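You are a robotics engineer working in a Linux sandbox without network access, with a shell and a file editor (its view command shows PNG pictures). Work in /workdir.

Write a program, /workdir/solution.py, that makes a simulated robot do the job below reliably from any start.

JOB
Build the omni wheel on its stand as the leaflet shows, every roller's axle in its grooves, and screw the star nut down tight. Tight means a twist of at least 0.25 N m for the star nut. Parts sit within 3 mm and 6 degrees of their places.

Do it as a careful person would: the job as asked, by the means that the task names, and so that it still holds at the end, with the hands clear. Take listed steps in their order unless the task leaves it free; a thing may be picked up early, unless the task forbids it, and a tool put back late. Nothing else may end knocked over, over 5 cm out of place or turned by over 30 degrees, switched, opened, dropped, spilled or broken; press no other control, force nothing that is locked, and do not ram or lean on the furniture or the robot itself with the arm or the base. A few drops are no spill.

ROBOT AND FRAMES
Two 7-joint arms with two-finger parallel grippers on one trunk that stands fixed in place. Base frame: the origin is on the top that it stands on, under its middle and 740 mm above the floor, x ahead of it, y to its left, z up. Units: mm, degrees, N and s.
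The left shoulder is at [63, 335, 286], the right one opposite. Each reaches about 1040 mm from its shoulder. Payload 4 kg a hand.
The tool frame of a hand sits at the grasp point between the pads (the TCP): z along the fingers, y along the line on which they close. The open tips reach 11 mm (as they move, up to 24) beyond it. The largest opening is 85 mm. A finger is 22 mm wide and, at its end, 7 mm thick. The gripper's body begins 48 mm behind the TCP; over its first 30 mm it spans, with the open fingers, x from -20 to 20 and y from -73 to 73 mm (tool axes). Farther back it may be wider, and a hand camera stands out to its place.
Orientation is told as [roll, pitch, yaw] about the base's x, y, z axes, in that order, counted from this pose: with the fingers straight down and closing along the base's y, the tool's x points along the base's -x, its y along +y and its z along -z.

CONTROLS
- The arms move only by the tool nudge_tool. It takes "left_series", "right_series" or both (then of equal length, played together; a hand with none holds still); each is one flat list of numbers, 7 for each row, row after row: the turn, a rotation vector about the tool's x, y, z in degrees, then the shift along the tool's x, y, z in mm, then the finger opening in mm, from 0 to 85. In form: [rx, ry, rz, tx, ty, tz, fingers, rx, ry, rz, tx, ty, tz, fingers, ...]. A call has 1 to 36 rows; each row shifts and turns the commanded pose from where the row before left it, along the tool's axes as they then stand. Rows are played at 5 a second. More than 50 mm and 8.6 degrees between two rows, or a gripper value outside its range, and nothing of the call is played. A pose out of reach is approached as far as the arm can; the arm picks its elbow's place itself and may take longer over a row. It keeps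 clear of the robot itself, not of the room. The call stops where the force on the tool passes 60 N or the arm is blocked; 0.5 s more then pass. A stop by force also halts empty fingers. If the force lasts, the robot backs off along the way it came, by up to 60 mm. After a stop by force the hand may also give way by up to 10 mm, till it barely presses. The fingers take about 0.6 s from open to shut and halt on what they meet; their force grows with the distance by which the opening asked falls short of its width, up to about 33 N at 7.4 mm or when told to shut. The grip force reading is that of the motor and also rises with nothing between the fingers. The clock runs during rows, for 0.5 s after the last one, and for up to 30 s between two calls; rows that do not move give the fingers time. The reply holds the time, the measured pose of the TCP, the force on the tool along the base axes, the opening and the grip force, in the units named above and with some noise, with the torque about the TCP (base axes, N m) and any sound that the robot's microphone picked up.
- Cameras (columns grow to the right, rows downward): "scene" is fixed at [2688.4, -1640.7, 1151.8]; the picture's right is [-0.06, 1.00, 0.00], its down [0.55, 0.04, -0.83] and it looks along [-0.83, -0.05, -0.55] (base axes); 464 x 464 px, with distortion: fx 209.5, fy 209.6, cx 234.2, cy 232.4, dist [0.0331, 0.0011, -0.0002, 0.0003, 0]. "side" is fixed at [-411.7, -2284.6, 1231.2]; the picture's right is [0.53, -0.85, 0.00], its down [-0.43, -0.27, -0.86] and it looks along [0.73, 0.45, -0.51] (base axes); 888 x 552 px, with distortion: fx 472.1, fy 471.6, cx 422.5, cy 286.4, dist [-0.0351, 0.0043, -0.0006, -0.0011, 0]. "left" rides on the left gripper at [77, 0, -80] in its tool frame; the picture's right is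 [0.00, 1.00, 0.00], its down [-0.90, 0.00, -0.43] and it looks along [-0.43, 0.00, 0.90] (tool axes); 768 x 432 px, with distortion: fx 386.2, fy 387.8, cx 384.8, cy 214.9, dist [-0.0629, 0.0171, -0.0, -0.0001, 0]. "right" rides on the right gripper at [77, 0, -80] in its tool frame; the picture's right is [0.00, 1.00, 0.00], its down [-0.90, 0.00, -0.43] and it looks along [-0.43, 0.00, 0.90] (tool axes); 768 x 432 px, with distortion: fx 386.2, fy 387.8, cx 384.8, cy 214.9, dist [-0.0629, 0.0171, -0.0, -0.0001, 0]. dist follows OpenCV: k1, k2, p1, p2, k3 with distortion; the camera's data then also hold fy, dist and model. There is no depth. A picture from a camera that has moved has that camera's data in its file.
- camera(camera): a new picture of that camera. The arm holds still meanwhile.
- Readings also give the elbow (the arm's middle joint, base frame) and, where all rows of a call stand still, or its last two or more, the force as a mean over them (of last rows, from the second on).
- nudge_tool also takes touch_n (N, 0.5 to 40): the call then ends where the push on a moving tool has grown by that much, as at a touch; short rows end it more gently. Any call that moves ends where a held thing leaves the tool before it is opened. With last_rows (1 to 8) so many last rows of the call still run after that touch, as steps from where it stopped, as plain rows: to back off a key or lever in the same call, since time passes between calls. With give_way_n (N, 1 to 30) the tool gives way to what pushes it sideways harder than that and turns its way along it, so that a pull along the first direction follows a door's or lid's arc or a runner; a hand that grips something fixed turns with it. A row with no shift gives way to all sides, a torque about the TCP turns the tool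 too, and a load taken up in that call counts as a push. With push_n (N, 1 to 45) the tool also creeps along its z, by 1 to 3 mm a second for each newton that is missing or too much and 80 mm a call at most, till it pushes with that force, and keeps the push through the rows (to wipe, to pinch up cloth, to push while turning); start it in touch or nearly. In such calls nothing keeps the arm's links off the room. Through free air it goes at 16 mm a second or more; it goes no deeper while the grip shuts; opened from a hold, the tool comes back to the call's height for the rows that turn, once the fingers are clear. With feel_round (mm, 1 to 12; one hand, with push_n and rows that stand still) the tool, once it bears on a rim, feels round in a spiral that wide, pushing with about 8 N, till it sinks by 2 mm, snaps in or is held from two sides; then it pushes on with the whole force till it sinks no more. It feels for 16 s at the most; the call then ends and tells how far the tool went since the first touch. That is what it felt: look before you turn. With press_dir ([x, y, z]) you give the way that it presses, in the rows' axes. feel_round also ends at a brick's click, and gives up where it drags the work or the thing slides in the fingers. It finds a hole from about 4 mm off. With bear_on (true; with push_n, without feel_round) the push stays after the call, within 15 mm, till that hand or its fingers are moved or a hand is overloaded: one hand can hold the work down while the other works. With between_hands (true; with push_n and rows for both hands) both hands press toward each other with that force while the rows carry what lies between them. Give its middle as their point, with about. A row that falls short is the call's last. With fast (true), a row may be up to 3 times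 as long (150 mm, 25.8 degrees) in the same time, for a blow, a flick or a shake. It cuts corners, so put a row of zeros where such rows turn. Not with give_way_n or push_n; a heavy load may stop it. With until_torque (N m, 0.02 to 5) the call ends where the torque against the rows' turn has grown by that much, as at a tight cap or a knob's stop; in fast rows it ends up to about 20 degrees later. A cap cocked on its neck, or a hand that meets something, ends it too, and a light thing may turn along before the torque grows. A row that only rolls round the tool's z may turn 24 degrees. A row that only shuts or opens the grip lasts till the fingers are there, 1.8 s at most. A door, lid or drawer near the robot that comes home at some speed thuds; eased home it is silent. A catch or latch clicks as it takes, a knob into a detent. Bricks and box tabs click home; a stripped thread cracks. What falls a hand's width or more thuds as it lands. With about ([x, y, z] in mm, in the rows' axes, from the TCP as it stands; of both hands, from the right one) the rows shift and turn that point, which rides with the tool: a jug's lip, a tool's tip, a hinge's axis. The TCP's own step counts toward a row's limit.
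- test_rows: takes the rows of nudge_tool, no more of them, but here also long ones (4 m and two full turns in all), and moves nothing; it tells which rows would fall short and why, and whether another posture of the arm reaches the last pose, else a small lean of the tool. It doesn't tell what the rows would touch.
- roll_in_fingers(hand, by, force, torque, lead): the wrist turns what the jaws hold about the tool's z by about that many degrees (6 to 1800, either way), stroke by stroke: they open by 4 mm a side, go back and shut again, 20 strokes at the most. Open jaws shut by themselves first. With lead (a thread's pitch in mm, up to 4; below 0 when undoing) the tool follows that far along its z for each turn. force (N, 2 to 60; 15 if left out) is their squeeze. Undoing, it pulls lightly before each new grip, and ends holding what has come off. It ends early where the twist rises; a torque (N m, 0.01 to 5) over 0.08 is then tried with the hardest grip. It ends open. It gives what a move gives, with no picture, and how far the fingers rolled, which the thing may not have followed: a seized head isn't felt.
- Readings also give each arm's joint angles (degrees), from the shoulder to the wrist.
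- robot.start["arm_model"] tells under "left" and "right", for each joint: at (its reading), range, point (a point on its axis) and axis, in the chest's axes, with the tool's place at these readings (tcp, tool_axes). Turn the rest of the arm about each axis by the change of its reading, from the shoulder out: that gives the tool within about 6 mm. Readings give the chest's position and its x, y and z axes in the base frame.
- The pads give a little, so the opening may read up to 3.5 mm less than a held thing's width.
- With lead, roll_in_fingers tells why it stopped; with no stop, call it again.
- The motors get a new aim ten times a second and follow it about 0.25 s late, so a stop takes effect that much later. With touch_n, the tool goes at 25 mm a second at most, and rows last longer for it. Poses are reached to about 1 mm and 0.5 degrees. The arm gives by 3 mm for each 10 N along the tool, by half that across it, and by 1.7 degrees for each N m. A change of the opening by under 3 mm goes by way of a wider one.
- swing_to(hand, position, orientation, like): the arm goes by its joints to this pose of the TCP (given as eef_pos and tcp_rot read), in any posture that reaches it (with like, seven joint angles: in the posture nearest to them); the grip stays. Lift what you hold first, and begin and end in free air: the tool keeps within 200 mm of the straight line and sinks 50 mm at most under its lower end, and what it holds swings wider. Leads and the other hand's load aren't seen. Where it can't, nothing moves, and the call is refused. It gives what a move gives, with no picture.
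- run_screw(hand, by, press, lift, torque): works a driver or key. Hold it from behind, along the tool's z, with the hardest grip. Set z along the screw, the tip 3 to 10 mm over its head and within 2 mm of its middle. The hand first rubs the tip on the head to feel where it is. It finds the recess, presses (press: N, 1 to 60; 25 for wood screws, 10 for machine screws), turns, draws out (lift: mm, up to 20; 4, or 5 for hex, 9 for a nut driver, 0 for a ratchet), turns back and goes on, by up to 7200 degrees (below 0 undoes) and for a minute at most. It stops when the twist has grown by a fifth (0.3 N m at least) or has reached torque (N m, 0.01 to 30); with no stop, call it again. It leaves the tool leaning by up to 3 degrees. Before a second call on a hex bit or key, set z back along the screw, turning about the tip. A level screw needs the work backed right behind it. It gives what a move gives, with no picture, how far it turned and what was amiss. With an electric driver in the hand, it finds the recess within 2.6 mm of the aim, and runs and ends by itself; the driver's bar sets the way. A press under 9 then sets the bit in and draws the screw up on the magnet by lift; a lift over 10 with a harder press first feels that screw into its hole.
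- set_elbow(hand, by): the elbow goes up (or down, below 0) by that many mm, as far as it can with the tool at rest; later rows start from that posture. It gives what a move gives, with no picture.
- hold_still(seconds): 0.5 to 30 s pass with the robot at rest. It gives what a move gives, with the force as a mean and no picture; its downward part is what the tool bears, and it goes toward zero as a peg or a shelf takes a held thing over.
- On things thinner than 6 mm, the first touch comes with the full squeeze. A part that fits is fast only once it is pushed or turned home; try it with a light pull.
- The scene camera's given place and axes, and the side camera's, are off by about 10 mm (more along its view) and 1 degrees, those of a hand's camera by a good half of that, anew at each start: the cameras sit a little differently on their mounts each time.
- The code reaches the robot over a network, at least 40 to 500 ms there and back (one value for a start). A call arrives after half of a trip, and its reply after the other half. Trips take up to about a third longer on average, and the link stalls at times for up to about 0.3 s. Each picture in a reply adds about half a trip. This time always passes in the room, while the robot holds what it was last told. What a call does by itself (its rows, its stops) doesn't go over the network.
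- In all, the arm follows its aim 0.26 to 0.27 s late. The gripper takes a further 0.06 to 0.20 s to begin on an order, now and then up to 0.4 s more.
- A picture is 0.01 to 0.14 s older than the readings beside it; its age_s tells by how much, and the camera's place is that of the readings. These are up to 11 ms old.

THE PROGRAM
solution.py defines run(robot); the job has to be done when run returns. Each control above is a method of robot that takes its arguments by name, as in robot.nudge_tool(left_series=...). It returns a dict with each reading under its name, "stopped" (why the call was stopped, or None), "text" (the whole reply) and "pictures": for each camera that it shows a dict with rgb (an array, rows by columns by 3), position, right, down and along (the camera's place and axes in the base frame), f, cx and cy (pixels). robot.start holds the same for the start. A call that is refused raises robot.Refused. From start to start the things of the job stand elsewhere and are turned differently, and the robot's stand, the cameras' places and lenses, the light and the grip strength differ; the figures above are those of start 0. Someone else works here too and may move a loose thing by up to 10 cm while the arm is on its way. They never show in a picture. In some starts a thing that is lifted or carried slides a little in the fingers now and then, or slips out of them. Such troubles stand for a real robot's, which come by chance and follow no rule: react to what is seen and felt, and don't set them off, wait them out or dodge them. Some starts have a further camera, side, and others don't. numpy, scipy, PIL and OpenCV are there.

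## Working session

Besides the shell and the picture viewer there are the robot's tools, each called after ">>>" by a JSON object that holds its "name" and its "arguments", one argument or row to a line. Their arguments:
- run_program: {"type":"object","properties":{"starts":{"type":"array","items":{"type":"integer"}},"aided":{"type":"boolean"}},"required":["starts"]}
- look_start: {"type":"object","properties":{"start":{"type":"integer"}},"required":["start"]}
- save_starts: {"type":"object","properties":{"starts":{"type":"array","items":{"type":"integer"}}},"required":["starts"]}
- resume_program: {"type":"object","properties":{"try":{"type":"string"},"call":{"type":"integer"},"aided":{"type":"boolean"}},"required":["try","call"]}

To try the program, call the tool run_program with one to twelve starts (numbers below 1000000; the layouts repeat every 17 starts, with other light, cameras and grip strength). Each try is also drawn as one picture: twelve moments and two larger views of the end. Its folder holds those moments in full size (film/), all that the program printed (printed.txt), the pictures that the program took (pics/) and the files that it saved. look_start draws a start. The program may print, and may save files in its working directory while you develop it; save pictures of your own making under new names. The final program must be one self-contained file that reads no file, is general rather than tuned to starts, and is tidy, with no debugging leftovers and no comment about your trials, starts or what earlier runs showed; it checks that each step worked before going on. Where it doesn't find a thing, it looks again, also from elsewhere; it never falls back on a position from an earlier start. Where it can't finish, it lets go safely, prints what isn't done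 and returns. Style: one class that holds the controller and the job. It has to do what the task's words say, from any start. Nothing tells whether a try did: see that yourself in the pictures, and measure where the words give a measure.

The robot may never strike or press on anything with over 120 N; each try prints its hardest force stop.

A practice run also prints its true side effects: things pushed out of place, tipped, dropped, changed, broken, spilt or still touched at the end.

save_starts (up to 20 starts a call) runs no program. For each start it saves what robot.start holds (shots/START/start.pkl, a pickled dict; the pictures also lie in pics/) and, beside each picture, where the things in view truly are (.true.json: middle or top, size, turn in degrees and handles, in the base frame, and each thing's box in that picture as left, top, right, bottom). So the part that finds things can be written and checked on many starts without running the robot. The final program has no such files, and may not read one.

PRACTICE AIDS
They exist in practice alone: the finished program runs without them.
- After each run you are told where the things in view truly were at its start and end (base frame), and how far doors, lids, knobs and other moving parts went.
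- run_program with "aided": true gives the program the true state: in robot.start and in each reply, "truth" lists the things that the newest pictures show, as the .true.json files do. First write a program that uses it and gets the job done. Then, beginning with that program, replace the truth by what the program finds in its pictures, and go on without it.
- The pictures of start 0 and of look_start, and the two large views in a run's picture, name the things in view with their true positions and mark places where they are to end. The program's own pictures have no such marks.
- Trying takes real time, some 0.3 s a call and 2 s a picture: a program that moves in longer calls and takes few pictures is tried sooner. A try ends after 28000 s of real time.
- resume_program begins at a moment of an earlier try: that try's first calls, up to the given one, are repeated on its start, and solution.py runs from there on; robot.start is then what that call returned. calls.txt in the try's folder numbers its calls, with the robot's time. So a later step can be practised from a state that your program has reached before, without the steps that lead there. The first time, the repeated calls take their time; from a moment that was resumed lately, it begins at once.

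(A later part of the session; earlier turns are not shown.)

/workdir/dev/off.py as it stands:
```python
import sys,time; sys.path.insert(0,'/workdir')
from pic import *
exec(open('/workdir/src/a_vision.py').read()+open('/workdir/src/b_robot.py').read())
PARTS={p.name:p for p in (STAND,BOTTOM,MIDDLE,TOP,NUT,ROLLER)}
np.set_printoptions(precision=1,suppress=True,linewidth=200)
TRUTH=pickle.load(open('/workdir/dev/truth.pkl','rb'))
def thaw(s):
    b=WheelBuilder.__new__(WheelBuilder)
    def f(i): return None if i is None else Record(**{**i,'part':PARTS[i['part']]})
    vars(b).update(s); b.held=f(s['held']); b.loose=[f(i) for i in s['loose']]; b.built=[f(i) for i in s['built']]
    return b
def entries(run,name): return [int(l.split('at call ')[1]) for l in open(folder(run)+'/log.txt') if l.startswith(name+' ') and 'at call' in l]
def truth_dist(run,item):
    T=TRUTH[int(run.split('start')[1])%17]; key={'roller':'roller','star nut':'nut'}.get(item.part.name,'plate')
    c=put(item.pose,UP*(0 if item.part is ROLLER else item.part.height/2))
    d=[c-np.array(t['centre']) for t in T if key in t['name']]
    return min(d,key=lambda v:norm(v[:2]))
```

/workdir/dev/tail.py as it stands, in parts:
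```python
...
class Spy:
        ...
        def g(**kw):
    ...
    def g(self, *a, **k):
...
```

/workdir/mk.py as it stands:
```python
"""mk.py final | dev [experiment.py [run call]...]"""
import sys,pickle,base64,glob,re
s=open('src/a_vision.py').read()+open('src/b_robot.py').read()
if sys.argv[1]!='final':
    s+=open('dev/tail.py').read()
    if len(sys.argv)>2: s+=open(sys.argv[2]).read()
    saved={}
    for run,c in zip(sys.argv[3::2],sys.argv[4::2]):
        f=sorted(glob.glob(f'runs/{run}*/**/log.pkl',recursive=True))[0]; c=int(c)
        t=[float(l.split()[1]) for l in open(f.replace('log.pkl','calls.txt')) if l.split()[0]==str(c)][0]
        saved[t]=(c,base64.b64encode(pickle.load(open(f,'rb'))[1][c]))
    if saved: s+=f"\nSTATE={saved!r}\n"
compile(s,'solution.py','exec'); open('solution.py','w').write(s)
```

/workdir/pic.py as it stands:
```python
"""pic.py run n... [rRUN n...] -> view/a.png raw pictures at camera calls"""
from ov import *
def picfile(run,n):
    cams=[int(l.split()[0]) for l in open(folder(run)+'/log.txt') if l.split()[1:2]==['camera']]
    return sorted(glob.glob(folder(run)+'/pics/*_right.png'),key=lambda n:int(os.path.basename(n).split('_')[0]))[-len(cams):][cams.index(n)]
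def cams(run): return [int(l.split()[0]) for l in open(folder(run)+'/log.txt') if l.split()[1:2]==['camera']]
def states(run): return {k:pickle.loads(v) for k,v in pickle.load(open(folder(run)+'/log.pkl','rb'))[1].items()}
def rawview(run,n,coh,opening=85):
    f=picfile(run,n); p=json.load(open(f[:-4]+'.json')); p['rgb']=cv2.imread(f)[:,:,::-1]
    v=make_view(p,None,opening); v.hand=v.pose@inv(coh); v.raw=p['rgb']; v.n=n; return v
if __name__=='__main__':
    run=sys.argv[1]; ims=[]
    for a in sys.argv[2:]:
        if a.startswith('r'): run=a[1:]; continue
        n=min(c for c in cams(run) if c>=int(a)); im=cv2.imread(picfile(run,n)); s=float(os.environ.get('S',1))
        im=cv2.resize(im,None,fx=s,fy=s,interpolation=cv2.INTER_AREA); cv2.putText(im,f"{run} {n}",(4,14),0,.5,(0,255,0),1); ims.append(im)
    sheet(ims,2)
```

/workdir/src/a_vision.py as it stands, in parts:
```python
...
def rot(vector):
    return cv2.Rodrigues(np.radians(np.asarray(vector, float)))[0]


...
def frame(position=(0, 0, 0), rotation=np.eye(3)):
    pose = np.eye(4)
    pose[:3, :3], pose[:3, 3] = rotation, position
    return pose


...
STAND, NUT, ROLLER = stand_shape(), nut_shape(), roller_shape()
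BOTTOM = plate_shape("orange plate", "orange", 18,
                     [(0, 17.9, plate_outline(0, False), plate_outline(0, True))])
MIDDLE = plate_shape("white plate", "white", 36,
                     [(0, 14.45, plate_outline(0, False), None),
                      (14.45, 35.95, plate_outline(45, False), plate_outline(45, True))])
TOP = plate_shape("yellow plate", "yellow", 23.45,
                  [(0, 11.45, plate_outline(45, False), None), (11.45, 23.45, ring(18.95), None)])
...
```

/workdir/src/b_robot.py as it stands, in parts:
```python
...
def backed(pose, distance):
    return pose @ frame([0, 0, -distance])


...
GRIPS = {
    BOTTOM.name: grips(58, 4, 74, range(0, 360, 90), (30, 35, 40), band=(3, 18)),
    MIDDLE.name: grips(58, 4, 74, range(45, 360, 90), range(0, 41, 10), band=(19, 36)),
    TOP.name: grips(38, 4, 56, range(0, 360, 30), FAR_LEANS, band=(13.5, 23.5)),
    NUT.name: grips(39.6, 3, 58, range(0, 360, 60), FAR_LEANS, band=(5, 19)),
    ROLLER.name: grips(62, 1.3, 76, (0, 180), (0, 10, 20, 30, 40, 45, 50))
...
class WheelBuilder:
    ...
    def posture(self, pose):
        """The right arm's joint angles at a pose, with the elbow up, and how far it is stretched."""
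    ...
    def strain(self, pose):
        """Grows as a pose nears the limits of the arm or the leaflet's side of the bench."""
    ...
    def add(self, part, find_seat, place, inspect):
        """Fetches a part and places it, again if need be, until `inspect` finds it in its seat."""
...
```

>>> {"name": "run_program", "arguments": {
  "starts": [51,52,53,55,57,58,59,60,62,64,66,67]
}}

```text
start 51: the program ran to its end; ended at 977 s after 388 calls; force stops 0; side effects: none; picture: runs/023_start51/film.png
truly, at the start (base frame, mm): wheel stand middle [510.0, -138.0, 69.0], turned 0.0 degrees; rubber roller middle [204.0, -125.0, 29.0], turned -1.0 degrees; rubber roller middle [202.0, -185.0, 29.0], turned -1.0 degrees; rubber roller middle [201.0, -245.0, 29.0], turned -1.0 degrees; rubber roller middle [199.0, -305.0, 29.0], turned -1.0 degrees; rubber roller middle [306.0, -128.0, 29.0], turned -1.0 degrees; rubber roller middle [304.0, -188.0, 29.0], turned -1.0 degrees; rubber roller middle [303.0, -248.0, 29.0], turned -1.0 degrees; rubber roller middle [301.0, -308.0, 29.0], turned -1.0 degrees; wheel plate middle [667.0, -272.0, 19.0], turned -21.0 degrees; wheel plate middle [703.0, -122.0, 28.0], turned -8.0 degrees; wheel plate middle [888.0, -227.0, 22.0], turned -23.0 degrees; star nut middle [516.0, -298.0, 10.0], turned 107.0 degrees; omni wheel leaflet middle [452.0, 105.0, 133.0], turned 9.0 degrees; omni wheel parts board middle [253.0, -216.0, 16.0], turned -1.0 degrees
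truly, at the end (base frame, mm): wheel stand middle [510.0, -138.0, 69.0], turned 0.0 degrees; rubber roller middle [511.0, -184.0, 56.0], turned 0.0 degrees; rubber roller middle [476.0, -105.0, 92.0], turned -135.0 degrees; rubber roller middle [478.0, -170.0, 92.0], turned -45.0 degrees; rubber roller middle [542.0, -169.0, 92.0], turned 45.0 degrees; rubber roller middle [510.0, -91.0, 56.0], turned 180.0 degrees; rubber roller middle [556.0, -137.0, 56.0], turned 90.0 degrees; rubber roller middle [464.0, -138.0, 56.0], turned -90.0 degrees; rubber roller middle [542.0, -105.0, 92.0], turned 135.0 degrees; wheel plate middle [510.0, -138.0, 51.0], turned 0.0 degrees; wheel plate middle [510.0, -138.0, 78.0], turned 0.0 degrees; wheel plate middle [510.0, -138.0, 108.0], turned -90.0 degrees; star nut middle [510.0, -138.0, 129.0], turned 71.0 degrees; omni wheel leaflet middle [452.0, 105.0, 133.0], turned 9.0 degrees; omni wheel parts board middle [252.0, -216.0, 16.0], turned -2.0 degrees; omni wheel parts board middle [776.0, -200.0, 5.0], turned -2.0 degrees
truly, parts that move: brown mailer left inner wall turns from 90 (shut) to 0 (open) degrees: 0 at the start, 0 to 0 on the way, 0 at the end
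calls 388 real 2765 cpu 86

start 52: the program ran to its end; ended at 1076 s after 464 calls; force stops 0; side effects: none; picture: runs/023_start52/film.png
truly, at the start (base frame, mm): wheel stand middle [513.0, -94.0, 69.0], turned -164.0 degrees; rubber roller middle [210.0, -123.0, 29.0], turned -4.0 degrees; rubber roller middle [206.0, -183.0, 29.0], turned -4.0 degrees; rubber roller middle [202.0, -243.0, 29.0], turned -4.0 degrees; rubber roller middle [199.0, -303.0, 29.0], turned -4.0 degrees; rubber roller middle [312.0, -129.0, 29.0], turned -4.0 degrees; rubber roller middle [308.0, -189.0, 29.0], turned -4.0 degrees; rubber roller middle [304.0, -249.0, 29.0], turned -4.0 degrees; rubber roller middle [301.0, -309.0, 29.0], turned -4.0 degrees; wheel plate middle [492.0, -312.0, 9.0], turned 25.0 degrees; wheel plate middle [679.0, -307.0, 28.0], turned -39.0 degrees; wheel plate middle [891.0, -242.0, 22.0], turned -115.0 degrees; star nut middle [702.0, -29.0, 14.0], turned -91.0 degrees; omni wheel leaflet middle [436.0, 124.0, 133.0], turned 5.0 degrees; omni wheel parts board middle [770.0, -188.0, 5.0], turned 0.0 degrees
truly, at the end (base frame, mm): wheel stand middle [513.0, -94.0, 69.0], turned -164.0 degrees; rubber roller middle [534.0, -54.0, 92.0], turned 151.0 degrees; rubber roller middle [472.0, -71.0, 92.0], turned -119.0 degrees; rubber roller middle [490.0, -134.0, 92.0], turned -29.0 degrees; rubber roller middle [552.0, -116.0, 92.0], turned 60.0 degrees; rubber roller middle [525.0, -139.0, 56.0], turned 16.0 degrees; rubber roller middle [500.0, -50.0, 56.0], turned -164.0 degrees; rubber roller middle [557.0, -81.0, 56.0], turned 106.0 degrees; rubber roller middle [468.0, -107.0, 56.0], turned -74.0 degrees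; wheel plate middle [513.0, -94.0, 51.0], turned 16.0 degrees; wheel plate middle [512.0, -94.0, 78.0], turned -74.0 degrees; wheel plate middle [512.0, -94.0, 108.0], turned -75.0 degrees; star nut middle [708.0, 214.0, 10.0], turned 82.0 degrees; omni wheel parts board middle [770.0, -188.0, 5.0], turned 0.0 degrees; omni wheel leaflet middle [436.0, 124.0, 133.0], turned 5.0 degrees; omni wheel parts board middle [253.0, -215.0, 16.0], turned -3.0 degrees
truly, parts that move: brown mailer left lid wing turns from 90 (shut) to 0 (open) degrees: 0 at the start, 0 to 0 on the way, 0 at the end
Stopped because no star nut was found within reach. Not done: putting the star nut on, tightening the star nut.
calls 464 real 2256 cpu 228

start 53: the program ran to its end; ended at 1070 s after 433 calls; force stops 0; side effects: none; picture: runs/023_start53/film.png
truly, at the start (base frame, mm): wheel stand middle [523.0, -105.0, 69.0], turned 3.0 degrees; rubber roller middle [193.0, -118.0, 29.0], turned 2.0 degrees; rubber roller middle [195.0, -178.0, 29.0], turned 2.0 degrees; rubber roller middle [198.0, -238.0, 29.0], turned 2.0 degrees; rubber roller middle [200.0, -298.0, 29.0], turned 2.0 degrees; rubber roller middle [295.0, -114.0, 29.0], turned 2.0 degrees; rubber roller middle [297.0, -174.0, 29.0], turned 2.0 degrees; rubber roller middle [300.0, -234.0, 29.0], turned 2.0 degrees; rubber roller middle [302.0, -294.0, 29.0], turned 2.0 degrees; wheel plate middle [490.0, -274.0, 9.0], turned -146.0 degrees; wheel plate middle [689.0, -136.0, 28.0], turned -8.0 degrees; wheel plate middle [865.0, -330.0, 22.0], turned -85.0 degrees; star nut middle [643.0, -324.0, 20.0], turned 48.0 degrees; omni wheel leaflet middle [526.0, 132.0, 133.0], turned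 -14.0 degrees; omni wheel parts board middle [762.0, -213.0, 5.0], turned -2.0 degrees
truly, at the end (base frame, mm): wheel stand middle [523.0, -105.0, 69.0], turned 3.0 degrees; rubber roller middle [476.0, -109.0, 56.0], turned -87.0 degrees; rubber roller middle [554.0, -70.0, 92.0], turned 138.0 degrees; rubber roller middle [493.0, -139.0, 92.0], turned -42.0 degrees; rubber roller middle [557.0, -136.0, 92.0], turned 48.0 degrees; rubber roller middle [526.0, -151.0, 56.0], turned 3.0 degrees; rubber roller middle [568.0, -102.0, 56.0], turned 93.0 degrees; rubber roller middle [520.0, -60.0, 56.0], turned -177.0 degrees; rubber roller middle [489.0, -74.0, 92.0], turned -132.0 degrees; wheel plate middle [522.0, -105.0, 51.0], turned -177.0 degrees; wheel plate middle [523.0, -105.0, 78.0], turned 3.0 degrees; wheel plate middle [523.0, -105.0, 108.0], turned -87.0 degrees; star nut middle [523.0, -105.0, 129.0], turned 11.0 degrees; omni wheel leaflet middle [526.0, 132.0, 133.0], turned -14.0 degrees; omni wheel parts board middle [762.0, -213.0, 5.0], turned -2.0 degrees; omni wheel parts board middle [247.0, -206.0, 16.0], turned 3.0 degrees
truly, parts that move: brown mailer left lid wing turns from 90 (shut) to 0 (open) degrees: 0 at the start, 0 to 0 on the way, 0 at the end; brown mailer left front ear turns from 90 (shut) to 0 (open) degrees: -0 at the start, -0 to -0 on the way, -0 at the end
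calls 433 real 3078 cpu 97

start 55: the program ran to its end; ended at 1022 s after 424 calls; force stops 0; side effects: none; picture: runs/023_start55/film.png
truly, at the start (base frame, mm): wheel stand middle [491.0, -139.0, 69.0], turned 0.0 degrees; rubber roller middle [208.0, -93.0, 29.0], turned -1.0 degrees; rubber roller middle [207.0, -153.0, 29.0], turned -1.0 degrees; rubber roller middle [205.0, -213.0, 29.0], turned -1.0 degrees; rubber roller middle [204.0, -273.0, 29.0], turned -1.0 degrees; rubber roller middle [310.0, -96.0, 29.0], turned -1.0 degrees; rubber roller middle [309.0, -156.0, 29.0], turned -1.0 degrees; rubber roller middle [307.0, -216.0, 29.0], turned -1.0 degrees; rubber roller middle [306.0, -276.0, 29.0], turned -1.0 degrees; wheel plate middle [677.0, -313.0, 19.0], turned 101.0 degrees; wheel plate middle [739.0, -121.0, 28.0], turned -56.0 degrees; wheel plate middle [954.0, -123.0, 22.0], turned -165.0 degrees; star nut middle [973.0, -275.0, 12.0], turned 125.0 degrees; omni wheel leaflet middle [420.0, 120.0, 133.0], turned -10.0 degrees; omni wheel parts board middle [257.0, -184.0, 16.0], turned -1.0 degrees; plug-in fuse middle [280.0, -6.0, -164.0], turned 90.0 degrees
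truly, at the end (base frame, mm): wheel stand middle [491.0, -139.0, 69.0], turned 0.0 degrees; rubber roller middle [458.0, -107.0, 92.0], turned -135.0 degrees; rubber roller middle [523.0, -107.0, 92.0], turned 135.0 degrees; rubber roller middle [458.0, -171.0, 92.0], turned -46.0 degrees; rubber roller middle [524.0, -172.0, 92.0], turned 45.0 degrees; rubber roller middle [492.0, -185.0, 56.0], turned -180.0 degrees; rubber roller middle [491.0, -94.0, 56.0], turned -180.0 degrees; rubber roller middle [538.0, -139.0, 56.0], turned 90.0 degrees; rubber roller middle [445.0, -140.0, 56.0], turned -90.0 degrees; wheel plate middle [491.0, -139.0, 51.0], turned 90.0 degrees; wheel plate middle [491.0, -139.0, 78.0], turned -90.0 degrees; wheel plate middle [491.0, -139.0, 108.0], turned -180.0 degrees; star nut middle [491.0, -139.0, 129.0], turned -175.0 degrees; omni wheel leaflet middle [420.0, 120.0, 133.0], turned -10.0 degrees; omni wheel parts board middle [251.0, -184.0, 16.0], turned -1.0 degrees; omni wheel parts board middle [815.0, -177.0, 5.0], turned -1.0 degrees
calls 424 real 2948 cpu 90

start 57: the program ran to its end; ended at 906 s after 379 calls; force stops 0; side effects: none; picture: runs/023_start57/film.png
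truly, at the start (base frame, mm): wheel stand middle [498.0, -121.0, 69.0], turned 164.0 degrees; rubber roller middle [185.0, -101.0, 29.0], turned 7.0 degrees; rubber roller middle [192.0, -161.0, 29.0], turned 7.0 degrees; rubber roller middle [199.0, -220.0, 29.0], turned 7.0 degrees; rubber roller middle [206.0, -280.0, 29.0], turned 7.0 degrees; rubber roller middle [286.0, -89.0, 29.0], turned 7.0 degrees; rubber roller middle [293.0, -149.0, 29.0], turned 7.0 degrees; rubber roller middle [300.0, -208.0, 29.0], turned 7.0 degrees; rubber roller middle [307.0, -268.0, 29.0], turned 7.0 degrees; wheel plate middle [749.0, -325.0, 19.0], turned -114.0 degrees; wheel plate middle [719.0, -117.0, 28.0], turned -10.0 degrees; wheel plate middle [882.0, -62.0, 22.0], turned 78.0 degrees; star nut middle [539.0, -251.0, 10.0], turned 176.0 degrees; omni wheel leaflet middle [530.0, 153.0, 133.0], turned 18.0 degrees; omni wheel parts board middle [246.0, -184.0, 16.0], turned 7.0 degrees; omni wheel parts board middle [789.0, -197.0, 5.0], turned -4.0 degrees
truly, at the end (base frame, mm): wheel stand middle [498.0, -121.0, 69.0], turned 163.0 degrees; rubber roller middle [476.0, -81.0, 92.0], turned -151.0 degrees; rubber roller middle [458.0, -143.0, 92.0], turned -61.0 degrees; rubber roller middle [521.0, -161.0, 92.0], turned 29.0 degrees; rubber roller middle [539.0, -98.0, 92.0], turned 118.0 degrees; rubber roller middle [485.0, -164.0, 56.0], turned -17.0 degrees; rubber roller middle [454.0, -107.0, 56.0], turned -106.0 degrees; rubber roller middle [511.0, -77.0, 56.0], turned 164.0 degrees; rubber roller middle [542.0, -133.0, 56.0], turned 73.0 degrees; wheel plate middle [498.0, -120.0, 51.0], turned -107.0 degrees; wheel plate middle [499.0, -121.0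, 78.0], turned -17.0 degrees; wheel plate middle [498.0, -120.0, 108.0], turned 163.0 degrees; star nut middle [498.0, -121.0, 129.0], turned 141.0 degrees; omni wheel leaflet middle [530.0, 153.0, 133.0], turned 18.0 degrees; omni wheel parts board middle [245.0, -184.0, 16.0], turned 7.0 degrees; omni wheel parts board middle [789.0, -197.0, 5.0], turned -4.0 degrees
truly, parts that move: brown mailer lid turns from 90 (shut) to 0 (open) degrees: -0 at the start, -0 to -0 on the way, -0 at the end
calls 379 real 2755 cpu 86

start 58: the program ran to its end; ended at 950 s after 408 calls; force stops 0; side effects: none; picture: runs/023_start58/film.png
truly, at the start (base frame, mm): wheel stand middle [491.0, -84.0, 69.0], turned 176.0 degrees; rubber roller middle [230.0, -128.0, 29.0], turned -7.0 degrees; rubber roller middle [223.0, -188.0, 29.0], turned -7.0 degrees; rubber roller middle [215.0, -247.0, 29.0], turned -7.0 degrees; rubber roller middle [207.0, -307.0, 29.0], turned -7.0 degrees; rubber roller middle [331.0, -141.0, 29.0], turned -7.0 degrees; rubber roller middle [324.0, -201.0, 29.0], turned -7.0 degrees; rubber roller middle [316.0, -260.0, 29.0], turned -7.0 degrees; rubber roller middle [309.0, -320.0, 29.0], turned -7.0 degrees; wheel plate middle [505.0, -312.0, 9.0], turned -83.0 degrees; wheel plate middle [749.0, -89.0, 28.0], turned 17.0 degrees; wheel plate middle [704.0, -280.0, 22.0], turned 148.0 degrees; star nut middle [883.0, -288.0, 20.0], turned 36.0 degrees; omni wheel leaflet middle [470.0, 149.0, 133.0], turned 9.0 degrees; omni wheel parts board middle [269.0, -223.0, 16.0], turned -7.0 degrees
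truly, at the end (base frame, mm): wheel stand middle [491.0, -84.0, 69.0], turned 176.0 degrees; rubber roller middle [460.0, -49.0, 92.0], turned -139.0 degrees; rubber roller middle [455.0, -114.0, 92.0], turned -49.0 degrees; rubber roller middle [521.0, -118.0, 92.0], turned 41.0 degrees; rubber roller middle [525.0, -54.0, 92.0], turned 131.0 degrees; rubber roller middle [488.0, -130.0, 56.0], turned 177.0 degrees; rubber roller middle [445.0, -82.0, 56.0], turned -93.0 degrees; rubber roller middle [493.0, -37.0, 56.0], turned 176.0 degrees; rubber roller middle [537.0, -87.0, 56.0], turned 87.0 degrees; wheel plate middle [491.0, -84.0, 51.0], turned -93.0 degrees; wheel plate middle [491.0, -84.0, 78.0], turned -4.0 degrees; wheel plate middle [491.0, -84.0, 108.0], turned 176.0 degrees; star nut middle [491.0, -84.0, 129.0], turned 32.0 degrees; omni wheel leaflet middle [470.0, 149.0, 133.0], turned 9.0 degrees; omni wheel parts board middle [267.0, -223.0, 16.0], turned -8.0 degrees; omni wheel parts board middle [780.0, -185.0, 5.0], turned -5.0 degrees
calls 408 real 2673 cpu 92

start 59: the program ran to its end; ended at 1000 s after 434 calls; force stops 0; side effects: none; picture: runs/023_start59/film.png
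truly, at the start (base frame, mm): wheel stand middle [499.0, -92.0, 69.0], turned 98.0 degrees; rubber roller middle [211.0, -135.0, 29.0], turned 1.0 degrees; rubber roller middle [212.0, -195.0, 29.0], turned 1.0 degrees; rubber roller middle [213.0, -255.0, 29.0], turned 1.0 degrees; rubber roller middle [214.0, -315.0, 29.0], turned 1.0 degrees; rubber roller middle [313.0, -133.0, 29.0], turned 1.0 degrees; rubber roller middle [314.0, -193.0, 29.0], turned 1.0 degrees; rubber roller middle [315.0, -253.0, 29.0], turned 1.0 degrees; rubber roller middle [316.0, -313.0, 29.0], turned 1.0 degrees; wheel plate middle [610.0, -296.0, 17.0], turned -85.0 degrees; wheel plate middle [745.0, -89.0, 28.0], turned 142.0 degrees; wheel plate middle [922.0, -85.0, 22.0], turned -79.0 degrees; star nut middle [751.0, -310.0, 20.0], turned -48.0 degrees; omni wheel leaflet middle [473.0, 137.0, 133.0], turned 3.0 degrees; omni wheel parts board middle [263.0, -223.0, 16.0], turned 1.0 degrees; omni wheel parts board middle [775.0, -177.0, 5.0], turned -2.0 degrees
truly, at the end (base frame, mm): wheel stand middle [499.0, -92.0, 69.0], turned 98.0 degrees; rubber roller middle [525.0, -54.0, 92.0], turned 144.0 degrees; rubber roller middle [461.0, -64.0, 92.0], turned -126.0 degrees; rubber roller middle [471.0, -129.0, 92.0], turned -36.0 degrees; rubber roller middle [537.0, -118.0, 92.0], turned 54.0 degrees; rubber roller middle [454.0, -99.0, 56.0], turned -81.0 degrees; rubber roller middle [491.0, -47.0, 56.0], turned -171.0 degrees; rubber roller middle [544.0, -85.0, 56.0], turned 99.0 degrees; rubber roller middle [506.0, -138.0, 56.0], turned 9.0 degrees; wheel plate middle [499.0, -92.0, 51.0], turned -81.0 degrees; wheel plate middle [499.0, -92.0, 78.0], turned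 -171.0 degrees; wheel plate middle [499.0, -91.0, 108.0], turned 9.0 degrees; star nut middle [499.0, -92.0, 129.0], turned -38.0 degrees; omni wheel leaflet middle [473.0, 137.0, 133.0], turned 3.0 degrees; omni wheel parts board middle [266.0, -224.0, 16.0], turned 1.0 degrees; omni wheel parts board middle [775.0, -177.0, 5.0], turned -2.0 degrees
calls 434 real 2785 cpu 86

start 60: the program ran to its end; ended at 1245 s after 442 calls; force stops 0; side effects: none; picture: runs/023_start60/film.png
truly, at the start (base frame, mm): wheel stand middle [515.0, -91.0, 69.0], turned -73.0 degrees; rubber roller middle [196.0, -93.0, 29.0], turned 2.0 degrees; rubber roller middle [197.0, -153.0, 29.0], turned 2.0 degrees; rubber roller middle [199.0, -213.0, 29.0], turned 2.0 degrees; rubber roller middle [200.0, -273.0, 29.0], turned 2.0 degrees; rubber roller middle [298.0, -90.0, 29.0], turned 2.0 degrees; rubber roller middle [299.0, -150.0, 29.0], turned 2.0 degrees; rubber roller middle [301.0, -210.0, 29.0], turned 2.0 degrees; rubber roller middle [302.0, -270.0, 29.0], turned 2.0 degrees; wheel plate middle [711.0, -311.0, 19.0], turned 42.0 degrees; wheel plate middle [713.0, -131.0, 28.0], turned 4.0 degrees; wheel plate middle [855.0, -31.0, 22.0], turned -10.0 degrees; star nut middle [966.0, -211.0, 11.0], turned 35.0 degrees; omni wheel leaflet middle [554.0, 151.0, 133.0], turned 1.0 degrees; omni wheel parts board middle [249.0, -181.0, 16.0], turned 2.0 degrees
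truly, at the end (base frame, mm): wheel stand middle [515.0, -91.0, 69.0], turned -73.0 degrees; rubber roller middle [476.0, -70.0, 92.0], turned -118.0 degrees; rubber roller middle [537.0, -50.0, 92.0], turned 152.0 degrees; rubber roller middle [495.0, -132.0, 92.0], turned -28.0 degrees; rubber roller middle [557.0, -113.0, 92.0], turned 62.0 degrees; rubber roller middle [529.0, -135.0, 56.0], turned -163.0 degrees; rubber roller middle [472.0, -104.0, 56.0], turned -73.0 degrees; rubber roller middle [559.0, -78.0, 56.0], turned 107.0 degrees; rubber roller middle [501.0, -47.0, 56.0], turned -163.0 degrees; wheel plate middle [515.0, -91.0, 51.0], turned 107.0 degrees; wheel plate middle [516.0, -91.0, 78.0], turned 17.0 degrees; wheel plate middle [515.0, -91.0, 108.0], turned -73.0 degrees; star nut middle [515.0, -91.0, 129.0], turned -98.0 degrees; omni wheel leaflet middle [554.0, 151.0, 133.0], turned 1.0 degrees; omni wheel parts board middle [246.0, -181.0, 16.0], turned 3.0 degrees; omni wheel parts board middle [799.0, -192.0, 5.0], turned 10.0 degrees
calls 442 real 3442 cpu 87

start 62: the program ran to its end; ended at 1110 s after 449 calls; force stops 0; side effects: none; picture: runs/023_start62/film.png
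truly, at the start (base frame, mm): wheel stand middle [502.0, -115.0, 69.0], turned 138.0 degrees; rubber roller middle [215.0, -125.0, 29.0], turned -9.0 degrees; rubber roller middle [205.0, -184.0, 29.0], turned -9.0 degrees; rubber roller middle [196.0, -244.0, 29.0], turned -9.0 degrees; rubber roller middle [186.0, -303.0, 29.0], turned -9.0 degrees; rubber roller middle [316.0, -141.0, 29.0], turned -9.0 degrees; rubber roller middle [306.0, -201.0, 29.0], turned -9.0 degrees; rubber roller middle [297.0, -260.0, 29.0], turned -9.0 degrees; rubber roller middle [287.0, -319.0, 29.0], turned -9.0 degrees; wheel plate middle [737.0, -296.0, 19.0], turned -112.0 degrees; wheel plate middle [704.0, -94.0, 28.0], turned -4.0 degrees; wheel plate middle [873.0, -43.0, 22.0], turned 132.0 degrees; star nut middle [576.0, -257.0, 10.0], turned -69.0 degrees; omni wheel leaflet middle [474.0, 140.0, 133.0], turned -10.0 degrees; omni wheel parts board middle [782.0, -166.0, 5.0], turned 2.0 degrees
truly, at the end (base frame, mm): wheel stand middle [502.0, -115.0, 69.0], turned 138.0 degrees; rubber roller middle [536.0, -144.0, 56.0], turned 48.0 degrees; rubber roller middle [456.0, -117.0, 92.0], turned -87.0 degrees; rubber roller middle [505.0, -161.0, 92.0], turned 3.0 degrees; rubber roller middle [549.0, -113.0, 92.0], turned 93.0 degrees; rubber roller middle [471.0, -149.0, 56.0], turned -42.0 degrees; rubber roller middle [532.0, -81.0, 56.0], turned 138.0 degrees; rubber roller middle [468.0, -84.0, 56.0], turned -132.0 degrees; rubber roller middle [500.0, -69.0, 92.0], turned -177.0 degrees; wheel plate middle [502.0, -114.0, 51.0], turned -42.0 degrees; wheel plate middle [502.0, -115.0, 78.0], turned 48.0 degrees; wheel plate middle [502.0, -115.0, 108.0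], turned -132.0 degrees; star nut middle [502.0, -115.0, 129.0], turned -122.0 degrees; omni wheel leaflet middle [474.0, 140.0, 133.0], turned -10.0 degrees; omni wheel parts board middle [250.0, -222.0, 16.0], turned -9.0 degrees; omni wheel parts board middle [782.0, -166.0, 5.0], turned 2.0 degrees
truly, parts that move: brown mailer left lid wing turns from 90 (shut) to 0 (open) degrees: 0 at the start, 0 to 0 on the way, 0 at the end
calls 449 real 2912 cpu 103

start 64: the program ran to its end; ended at 948 s after 394 calls; force stops 0; side effects: none; picture: runs/023_start64/film.png
truly, at the start (base frame, mm): wheel stand middle [506.0, -213.0, 69.0], turned -71.0 degrees; rubber roller middle [202.0, -112.0, 29.0], turned 3.0 degrees; rubber roller middle [205.0, -172.0, 29.0], turned 3.0 degrees; rubber roller middle [209.0, -231.0, 29.0], turned 3.0 degrees; rubber roller middle [212.0, -291.0, 29.0], turned 3.0 degrees; rubber roller middle [304.0, -106.0, 29.0], turned 3.0 degrees; rubber roller middle [307.0, -166.0, 29.0], turned 3.0 degrees; rubber roller middle [311.0, -226.0, 29.0], turned 3.0 degrees; rubber roller middle [314.0, -286.0, 29.0], turned 3.0 degrees; wheel plate middle [738.0, -284.0, 19.0], turned 179.0 degrees; wheel plate middle [691.0, -121.0, 28.0], turned 172.0 degrees; wheel plate middle [890.0, -73.0, 21.0], turned -57.0 degrees; star nut middle [900.0, -282.0, 20.0], turned -66.0 degrees; omni wheel leaflet middle [409.0, 143.0, 133.0], turned 15.0 degrees; omni wheel parts board middle [773.0, -219.0, 5.0], turned -3.0 degrees; omni wheel parts board middle [258.0, -198.0, 16.0], turned 3.0 degrees
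truly, at the end (base frame, mm): wheel stand middle [506.0, -213.0, 69.0], turned -71.0 degrees; rubber roller middle [525.0, -172.0, 92.0], turned 155.0 degrees; rubber roller middle [464.0, -194.0, 92.0], turned -115.0 degrees; rubber roller middle [486.0, -256.0, 92.0], turned -25.0 degrees; rubber roller middle [547.0, -233.0, 92.0], turned 65.0 degrees; rubber roller middle [522.0, -256.0, 56.0], turned -160.0 degrees; rubber roller middle [490.0, -171.0, 56.0], turned -160.0 degrees; rubber roller middle [549.0, -198.0, 56.0], turned 109.0 degrees; rubber roller middle [462.0, -229.0, 56.0], turned -70.0 degrees; wheel plate middle [506.0, -213.0, 51.0], turned -160.0 degrees; wheel plate middle [506.0, -214.0, 78.0], turned -160.0 degrees; wheel plate middle [506.0, -213.0, 108.0], turned -160.0 degrees; star nut middle [506.0, -213.0, 129.0], turned -153.0 degrees; omni wheel leaflet middle [409.0, 143.0, 133.0], turned 15.0 degrees; omni wheel parts board middle [261.0, -198.0, 16.0], turned 3.0 degrees; omni wheel parts board middle [773.0, -219.0, 5.0], turned -3.0 degrees
truly, parts that move: brown mailer left inner wall turns from 90 (shut) to 0 (open) degrees: 0 at the start, 0 to 0 on the way, 0 at the end
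calls 394 real 2577 cpu 86

start 66: the program ran to its end; ended at 1068 s after 430 calls; force stops 0; side effects: none; picture: runs/023_start66/film.png
truly, at the start (base frame, mm): wheel stand middle [510.0, -138.0, 69.0], turned 0.0 degrees; rubber roller middle [237.0, -105.0, 29.0], turned -15.0 degrees; rubber roller middle [221.0, -163.0, 29.0], turned -15.0 degrees; rubber roller middle [206.0, -221.0, 29.0], turned -15.0 degrees; rubber roller middle [190.0, -278.0, 29.0], turned -15.0 degrees; rubber roller middle [336.0, -132.0, 29.0], turned -15.0 degrees; rubber roller middle [320.0, -190.0, 29.0], turned -15.0 degrees; rubber roller middle [304.0, -248.0, 29.0], turned -15.0 degrees; rubber roller middle [288.0, -305.0, 29.0], turned -15.0 degrees; wheel plate middle [691.0, -301.0, 19.0], turned 73.0 degrees; wheel plate middle [694.0, -122.0, 28.0], turned -7.0 degrees; wheel plate middle [883.0, -136.0, 22.0], turned 38.0 degrees; star nut middle [532.0, -264.0, 10.0], turned -167.0 degrees; omni wheel leaflet middle [495.0, 97.0, 133.0], turned -4.0 degrees; omni wheel parts board middle [768.0, -198.0, 5.0], turned -1.0 degrees; omni wheel parts board middle [263.0, -204.0, 16.0], turned -15.0 degrees
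truly, at the end (base frame, mm): wheel stand middle [510.0, -138.0, 69.0], turned 0.0 degrees; rubber roller middle [479.0, -170.0, 92.0], turned -45.0 degrees; rubber roller middle [556.0, -137.0, 56.0], turned 90.0 degrees; rubber roller middle [543.0, -170.0, 92.0], turned 45.0 degrees; rubber roller middle [543.0, -105.0, 92.0], turned 135.0 degrees; rubber roller middle [510.0, -184.0, 56.0], turned 180.0 degrees; rubber roller middle [465.0, -138.0, 56.0], turned -90.0 degrees; rubber roller middle [510.0, -92.0, 56.0], turned -180.0 degrees; rubber roller middle [478.0, -105.0, 92.0], turned -135.0 degrees; wheel plate middle [510.0, -138.0, 51.0], turned 90.0 degrees; wheel plate middle [510.0, -138.0, 78.0], turned 0.0 degrees; wheel plate middle [510.0, -138.0, 108.0], turned 90.0 degrees; star nut middle [510.0, -138.0, 129.0], turned 163.0 degrees; omni wheel leaflet middle [495.0, 97.0, 133.0], turned -4.0 degrees; omni wheel parts board middle [258.0, -203.0, 16.0], turned -15.0 degrees; omni wheel parts board middle [768.0, -198.0, 5.0], turned -1.0 degrees
calls 430 real 3093 cpu 101

start 67: the program ran to its end; ended at 905 s after 380 calls; force stops 0; side effects: none; picture: runs/023_start67/film.png
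truly, at the start (base frame, mm): wheel stand middle [517.0, -185.0, 69.0], turned 162.0 degrees; rubber roller middle [201.0, -143.0, 29.0], turned 15.0 degrees; rubber roller middle [216.0, -201.0, 29.0], turned 15.0 degrees; rubber roller middle [231.0, -259.0, 29.0], turned 15.0 degrees; rubber roller middle [246.0, -317.0, 29.0], turned 15.0 degrees; rubber roller middle [299.0, -117.0, 29.0], turned 15.0 degrees; rubber roller middle [315.0, -175.0, 29.0], turned 15.0 degrees; rubber roller middle [330.0, -233.0, 29.0], turned 15.0 degrees; rubber roller middle [345.0, -291.0, 29.0], turned 15.0 degrees; wheel plate middle [721.0, -334.0, 19.0], turned -96.0 degrees; wheel plate middle [710.0, -127.0, 28.0], turned -10.0 degrees; wheel plate middle [894.0, -140.0, 22.0], turned -89.0 degrees; star nut middle [837.0, -377.0, 10.0], turned 120.0 degrees; omni wheel leaflet middle [535.0, 121.0, 133.0], turned -3.0 degrees; omni wheel parts board middle [272.0, -216.0, 16.0], turned 15.0 degrees
truly, at the end (base frame, mm): wheel stand middle [517.0, -185.0, 69.0], turned 162.0 degrees; rubber roller middle [496.0, -143.0, 92.0], turned -153.0 degrees; rubber roller middle [475.0, -206.0, 92.0], turned -63.0 degrees; rubber roller middle [538.0, -226.0, 92.0], turned 27.0 degrees; rubber roller middle [558.0, -164.0, 92.0], turned 117.0 degrees; rubber roller middle [561.0, -199.0, 56.0], turned 72.0 degrees; rubber roller middle [503.0, -229.0, 56.0], turned -17.0 degrees; rubber roller middle [531.0, -141.0, 56.0], turned 162.0 degrees; rubber roller middle [473.0, -171.0, 56.0], turned 73.0 degrees; wheel plate middle [517.0, -185.0, 51.0], turned -107.0 degrees; wheel plate middle [517.0, -185.0, 78.0], turned -18.0 degrees; wheel plate middle [517.0, -185.0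, 108.0], turned -18.0 degrees; star nut middle [517.0, -185.0, 129.0], turned 140.0 degrees; omni wheel leaflet middle [535.0, 121.0, 133.0], turned -3.0 degrees; omni wheel parts board middle [274.0, -216.0, 16.0], turned 15.0 degrees; omni wheel parts board middle [781.0, -205.0, 5.0], turned -3.0 degrees
truly, parts that move: brown mailer left lid wing turns from 90 (shut) to 0 (open) degrees: 0 at the start, 0 to 0 on the way, 0 at the end
calls 380 real 2612 cpu 87
```

```bash
cd /workdir; python3 sm.py 023_ | grep -v tighten | cut -c1-170; for r in runs/023_*; do echo $r $(grep roll_ $r/log.txt | sed -E 's/.*q\[[^]]*\]//; s/the twist at the wrist rose to the torque asked for/TQ/g; s/fingers rolled: //; s/strokes: //' | tr -d "'" | cut -c1-70 | tr '\n' '|'); done
```

```text
== 023_start51 press 
1  nudge2 [384.7 -495.1 325.8] F[-1.0 0.2 0.3] [0 8 32 95 -4 78 -148] 
387 let_go 60 nudge6 [508.7 -138.8 230.5] F[0.6 0.5 -0.2] [43 30 32 85 -16 70 -117] 
== 023_start52 press 
1  nudge1 [515.0 -477.0 270.1] F[0.8 -0.1 -0.3] [12 30 48 83 -22 78 -142] 
!! Mishap the white plate does not sit right in the fingers (call 203)
!! see_on_stand -> None (call 218)
408 thread_on  128.5 swing0 [584.9 -89.6 211.3] F[-0.2 -0.5 -1.2]  stopped (right hand): the held thing left the tool
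!! Mishap the star nut slipped (call 408)
!! see_on_stand -> None (call 419)
!! Unfinished no star nut was found within reach (call 463)
== 023_start53 press 
1  nudge2 [407.9 -471.9 349.4] F[-1.0 -0.5 0.0] [23 12 57 90 -10 83 -146] 
200 grasp white  nudge6 [687.4 -134.2 156.4] F[-0.8 0.5 0.2]  the held thing left the tool
!! Mishap the white plate slipped (call 200)
!! see_on_stand -> None (call 211)
== 023_start55 press 
1  nudge2 [418.2 -467.0 272.9] F[-0.3 -0.6 -1.0] [22 17 56 100 -15 71 -142] 
== 023_start57 press 
1  nudge2 [345.2 -303.8 351.5] F[0.6 -0.1 0.1] [108 -33 63 103 29 93 132] 
== 023_start58 press 
1  nudge2 [468.6 -526.3 322.4] F[0.3 0.6 0.1] [0 22 40 80 -14 82 -141] 
== 023_start59 press 
1  nudge2 [391.3 -376.9 326.8] F[0.0 -0.9 1.3] [108 -40 71 100 38 94 141] 
== 023_start60 press 
1  nudge2 [466.6 -374.0 307.6] F[0.1 -0.4 0.1] [43 24 72 91 -24 81 -148] 
grasp -> False
== 023_start62 press 
1  nudge2 [430.6 -527.2 330.6] F[-0.2 0.1 0.4] [0 17 38 85 -10 82 -141] 
278 lay_roller white  swing0 [467.9 -146.8 221.7] F[-0.2 0.3 -0.4]  stopped (right hand): the held thing left the tool
!! Mishap the roller slipped (call 278)
!! touch_roller -> None (call 287)
361 thread_on  np.flo nudge3 [814.9 -54.1 224.5] F[-0.2 -0.1 -1.9]  ['heard: thud']
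!! Mishap the yellow plate slipped (call 361)
362 set_down  swing0 [815.6 -53.5 225.4] F[0.4 -0.4 0.8]  stopped (right hand): the held thing left the tool
!! see_on_stand -> None (call 374)
== 023_start64 press 
1  nudge1 [437.7 -555.2 351.2] F[0.8 -0.9 -0.6] [-5 19 38 78 -12 86 -138] 
== 023_start66 press 
1  nudge2 [401.1 -481.9 353.3] F[0.3 -0.5 -1.0] [11 9 42 90 -6 83 -148] 
313 lay_roller white  swing0 [341.6 -123.8 206.3] F[0.6 -0.3 0.4]  stopped (right hand): the held thing left the tool
!! Mishap the roller slipped (call 313)
!! touch_roller -> None (call 322)
== 023_start67 press 
1  nudge2 [378.6 -500.0 348.9] F[0.3 -0.2 -0.3] [0 7 32 92 -4 82 -147] 
runs/023_start51 [900.0, 6]| [780.0, 5]| TQ [320.0, 4, stopped: TQ]| TQ [1.0, 2, stopped: TQ]|
runs/023_start52
runs/023_start53 [900.0, 6]| [780.0, 5]| TQ [320.0, 4, stopped: TQ]| TQ [1.0, 2, stopped: TQ]|
runs/023_start55 [900.0, 6]| [780.0, 5]| TQ [326.0, 4, stopped: TQ]| TQ [1.0, 2, stopped: TQ]|
runs/023_start57 [900.0, 6]| [790.0, 5]| TQ [320.0, 4, stopped: TQ]| TQ [1.0, 2, stopped: TQ]|
runs/023_start58 [900.0, 6]| [800.0, 5]| TQ [319.0, 4, stopped: TQ]| TQ [1.0, 2, stopped: TQ]|
runs/023_start59 [900.0, 6]| [780.0, 5]| TQ [320.0, 4, stopped: TQ]| TQ [0.0, 2, stopped: TQ]|
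runs/023_start60 [900.0, 6]| [790.0, 5]| TQ [320.0, 4, stopped: TQ]| TQ [152.0, 4, stopped: TQ]|
runs/023_start62 [900.0, 6]| [830.0, 6]| TQ [269.0, 4, stopped: TQ]| TQ [1.0, 2, stopped: TQ]|
runs/023_start64 [900.0, 6]| [820.0, 6]| TQ [285.0, 4, stopped: TQ]| TQ [1.0, 2, stopped: TQ]|
runs/023_start66 [900.0, 6]| [810.0, 6]| TQ [294.0, 4, stopped: TQ]| TQ [1.0, 2, stopped: TQ]|
runs/023_start67 [900.0, 6]| [800.0, 5]| TQ [319.0, 4, stopped: TQ]| TQ [0.0, 2, stopped: TQ]|
```

```bash
cd /workdir/dev && cat > o11.py <<'E'
from off import *
for k in range(17):
    T=TRUTH[k]; g=lambda key:[(round(t['centre'][0]),round(t['centre'][1]),round(t['centre'][2]),t['tilt']) for t in T if key in t['name']]
    print(k,g('stand')[0][:2],g('plate'),g('nut'),[(x[:2]) for x in g('leaflet')],[round(t['yaw']) for t in T if 'leaflet' in t['name']])
run='023_start51'; S=states(run); b=thaw(S[entries(run,'add_bottom_plate')[0]]); b.loose=[]
print(b.shoulder,b.links)
for part,z in ((BOTTOM,41.8),(MIDDLE,60),(TOP,96),(NUT,128)):
    print(part.name)
    for y in (20,-80,-200,-380):
        row=[]
        for x in (700,750,800,850,900,950,1000,1050):
            worst=0
            for yaw in range(0,part.period,15):
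                pose=frame([x,y,8],rot([0,0,yaw]))
                best=min(GRIPS[part.name],key=lambda g:b.strain(pose@g.pose)+g.lean/4+b.strain(backed(pose@g.pose,85)))
                worst=max(worst,b.posture(pose@best.pose)[1])
            row.append(round(worst))
        print('  ',y,row)
E
python3 o11.py
```

```text
0 (510, -138) [(667, -272, 19, 0), (703, -122, 28, 0), (888, -227, 22, 0)] [(516, -298, 10, 0)] [(452, 105)] [9]
1 (513, -94) [(492, -312, 9, 0), (679, -307, 28, 0), (891, -242, 22, 0)] [(702, -29, 14, 26)] [(436, 124)] [5]
2 (523, -105) [(490, -274, 9, 0), (689, -136, 28, 0), (865, -330, 22, 0)] [(643, -324, 20, 0)] [(526, 132)] [-14]
3 (493, -291) [(681, -292, 19, 0), (648, -116, 28, 0), (820, -101, 22, 0)] [(900, -252, 20, 0)] [(462, 89)] [4]
4 (491, -139) [(677, -313, 19, 0), (739, -121, 28, 0), (954, -123, 22, 0)] [(973, -276, 12, 11)] [(420, 119)] [-10]
5 (511, -254) [(689, -333, 19, 0), (705, -124, 28, 0), (883, -155, 22, 0)] [(816, -20, 10, 0)] [(518, 85)] [2]
6 (498, -121) [(749, -325, 19, 0), (719, -117, 28, 0), (882, -62, 22, 0)] [(539, -251, 10, 0)] [(530, 153)] [18]
7 (491, -84) [(505, -312, 9, 0), (748, -89, 28, 0), (704, -280, 22, 0)] [(883, -288, 20, 0)] [(470, 149)] [9]
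8 (499, -92) [(610, -296, 17, 8), (745, -89, 28, 0), (922, -85, 22, 0)] [(751, -310, 20, 0)] [(473, 137)] [3]
9 (515, -91) [(711, -311, 19, 0), (713, -131, 28, 0), (855, -31, 22, 9)] [(966, -211, 11, 11)] [(554, 151)] [1]
10 (508, -276) [(701, -240, 19, 0), (693, -90, 28, 0), (922, -120, 21, 9)] [(834, -296, 20, 0)] [(526, 148)] [3]
11 (502, -115) [(737, -296, 19, 0), (704, -94, 28, 0), (873, -43, 22, 0)] [(576, -257, 10, 0)] [(474, 140)] [-10]
12 (486, -283) [(672, -290, 19, 0), (506, -88, 18, 0), (855, -179, 22, 0)] [(867, -337, 20, 0)] [(505, 156)] [5]
13 (506, -213) [(739, -284, 19, 0), (691, -121, 28, 0), (890, -73, 21, 9)] [(900, -282, 20, 0)] [(409, 144)] [15]
14 (501, -209) [(716, -263, 19, 0), (689, -113, 28, 0), (864, -47, 22, 0)] [(906, -188, 20, 0)] [(457, 118)] [10]
15 (510, -138) [(691, -301, 19, 0), (694, -122, 28, 0), (883, -135, 22, 0)] [(532, -264, 10, 0)] [(495, 97)] [-4]
16 (517, -185) [(721, -334, 19, 0), (710, -126, 28, 0), (894, -140, 22, 0)] [(837, -377, 10, 0)] [(535, 121)] [-3]
[  59.9 -335.5  285.8] [420.8 314.4 309.5]
orange plate
   20 [658, 706, 705, 719, 761, 808, 856, 905]
   -80 [689, 657, 670, 692, 742, 792, 841, 888]
   -200 [665, 691, 660, 686, 704, 751, 799, 847]
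   -380 [651, 700, 685, 681, 702, 752, 802, 851]
white plate
   20 [658, 706, 705, 720, 762, 808, 857, 906]
   -80 [674, 689, 688, 693, 742, 792, 842, 888]
   -200 [658, 671, 689, 687, 704, 752, 799, 847]
   -380 [645, 679, 692, 690, 703, 752, 802, 852]
yellow plate
   20 [662, 665, 687, 683, 705, 716, 726, 773]
   -80 [645, 676, 686, 681, 691, 701, 727, 751]
   -200 [658, 673, 687, 680, 685, 693, 708, 722]
   -380 [645, 672, 683, 681, 680, 688, 710, 719]
star nut
   20 [657, 700, 689, 684, 709, 720, 763, 811]
   -80 [615, 662, 663, 671, 693, 705, 750, 795]
   -200 [657, 637, 687, 680, 686, 696, 712, 753]
   -380 [644, 641, 675, 682, 681, 690, 714, 758]
```

```bash
cd /workdir && python3 mk.py final && awk 'length>105{print FILENAME": "FNR": "length}' src/a_vision.py src/b_robot.py | tr '\n' ';'; echo; python3 - <<'E'
import ast,re
s=open('/workdir/solution.py').read(); t=ast.parse(s)
names=set()
for n in ast.walk(t):
    if isinstance(n,(ast.FunctionDef,ast.ClassDef)): names.add(n.name)
    if isinstance(n,ast.Name) and isinstance(n.ctx,ast.Store): names.add(n.id)
    if isinstance(n,ast.arg): names.add(n.arg)
print([n for n in names if len(re.findall(r'\b'+n+r'\b',s))<2])
for f in ast.walk(t):
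    if isinstance(f,ast.FunctionDef):
        st={n.id for n in ast.walk(f) if isinstance(n,ast.Name) and isinstance(n.ctx,ast.Store)}|{a.arg for a in f.args.args}
        ld={n.id for n in ast.walk(f) if isinstance(n,ast.Name) and isinstance(n.ctx,ast.Load)}
        if st-ld-{'_','self'}: print(f.name,st-ld)
print(len(s.split('\n')))
E
grep -n "#" solution.py | grep -v -- "-----"
```

```text
src/b_robot.py: 105: 106;src/b_robot.py: 162: 106;src/b_robot.py: 269: 107;src/b_robot.py: 283: 112;src/b_robot.py: 309: 109;src/b_robot.py: 347: 112;src/b_robot.py: 374: 106;src/b_robot.py: 410: 108;src/b_robot.py: 431: 110;src/b_robot.py: 432: 115;src/b_robot.py: 433: 113;src/b_robot.py: 445: 112;src/b_robot.py: 559: 108;src/b_robot.py: 585: 113;src/b_robot.py: 651: 107;src/b_robot.py: 666: 106;src/b_robot.py: 674: 108;src/b_robot.py: 727: 108;
['run', '__init__']
1256
558:TIGHT, TWIST = 0.25, 0.8  # N m: what the job asks for, and what the wrist is told to reach
978:            if part is ROLLER and self.force()[2] < -1.8:  # too heavy: its cradle has come along
1101:            if above < 13:  # its pockets have met the ends of the rollers
1174:            self.set_fingers(41)  # the barrel's ends between the pads centre it in the pocket
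```

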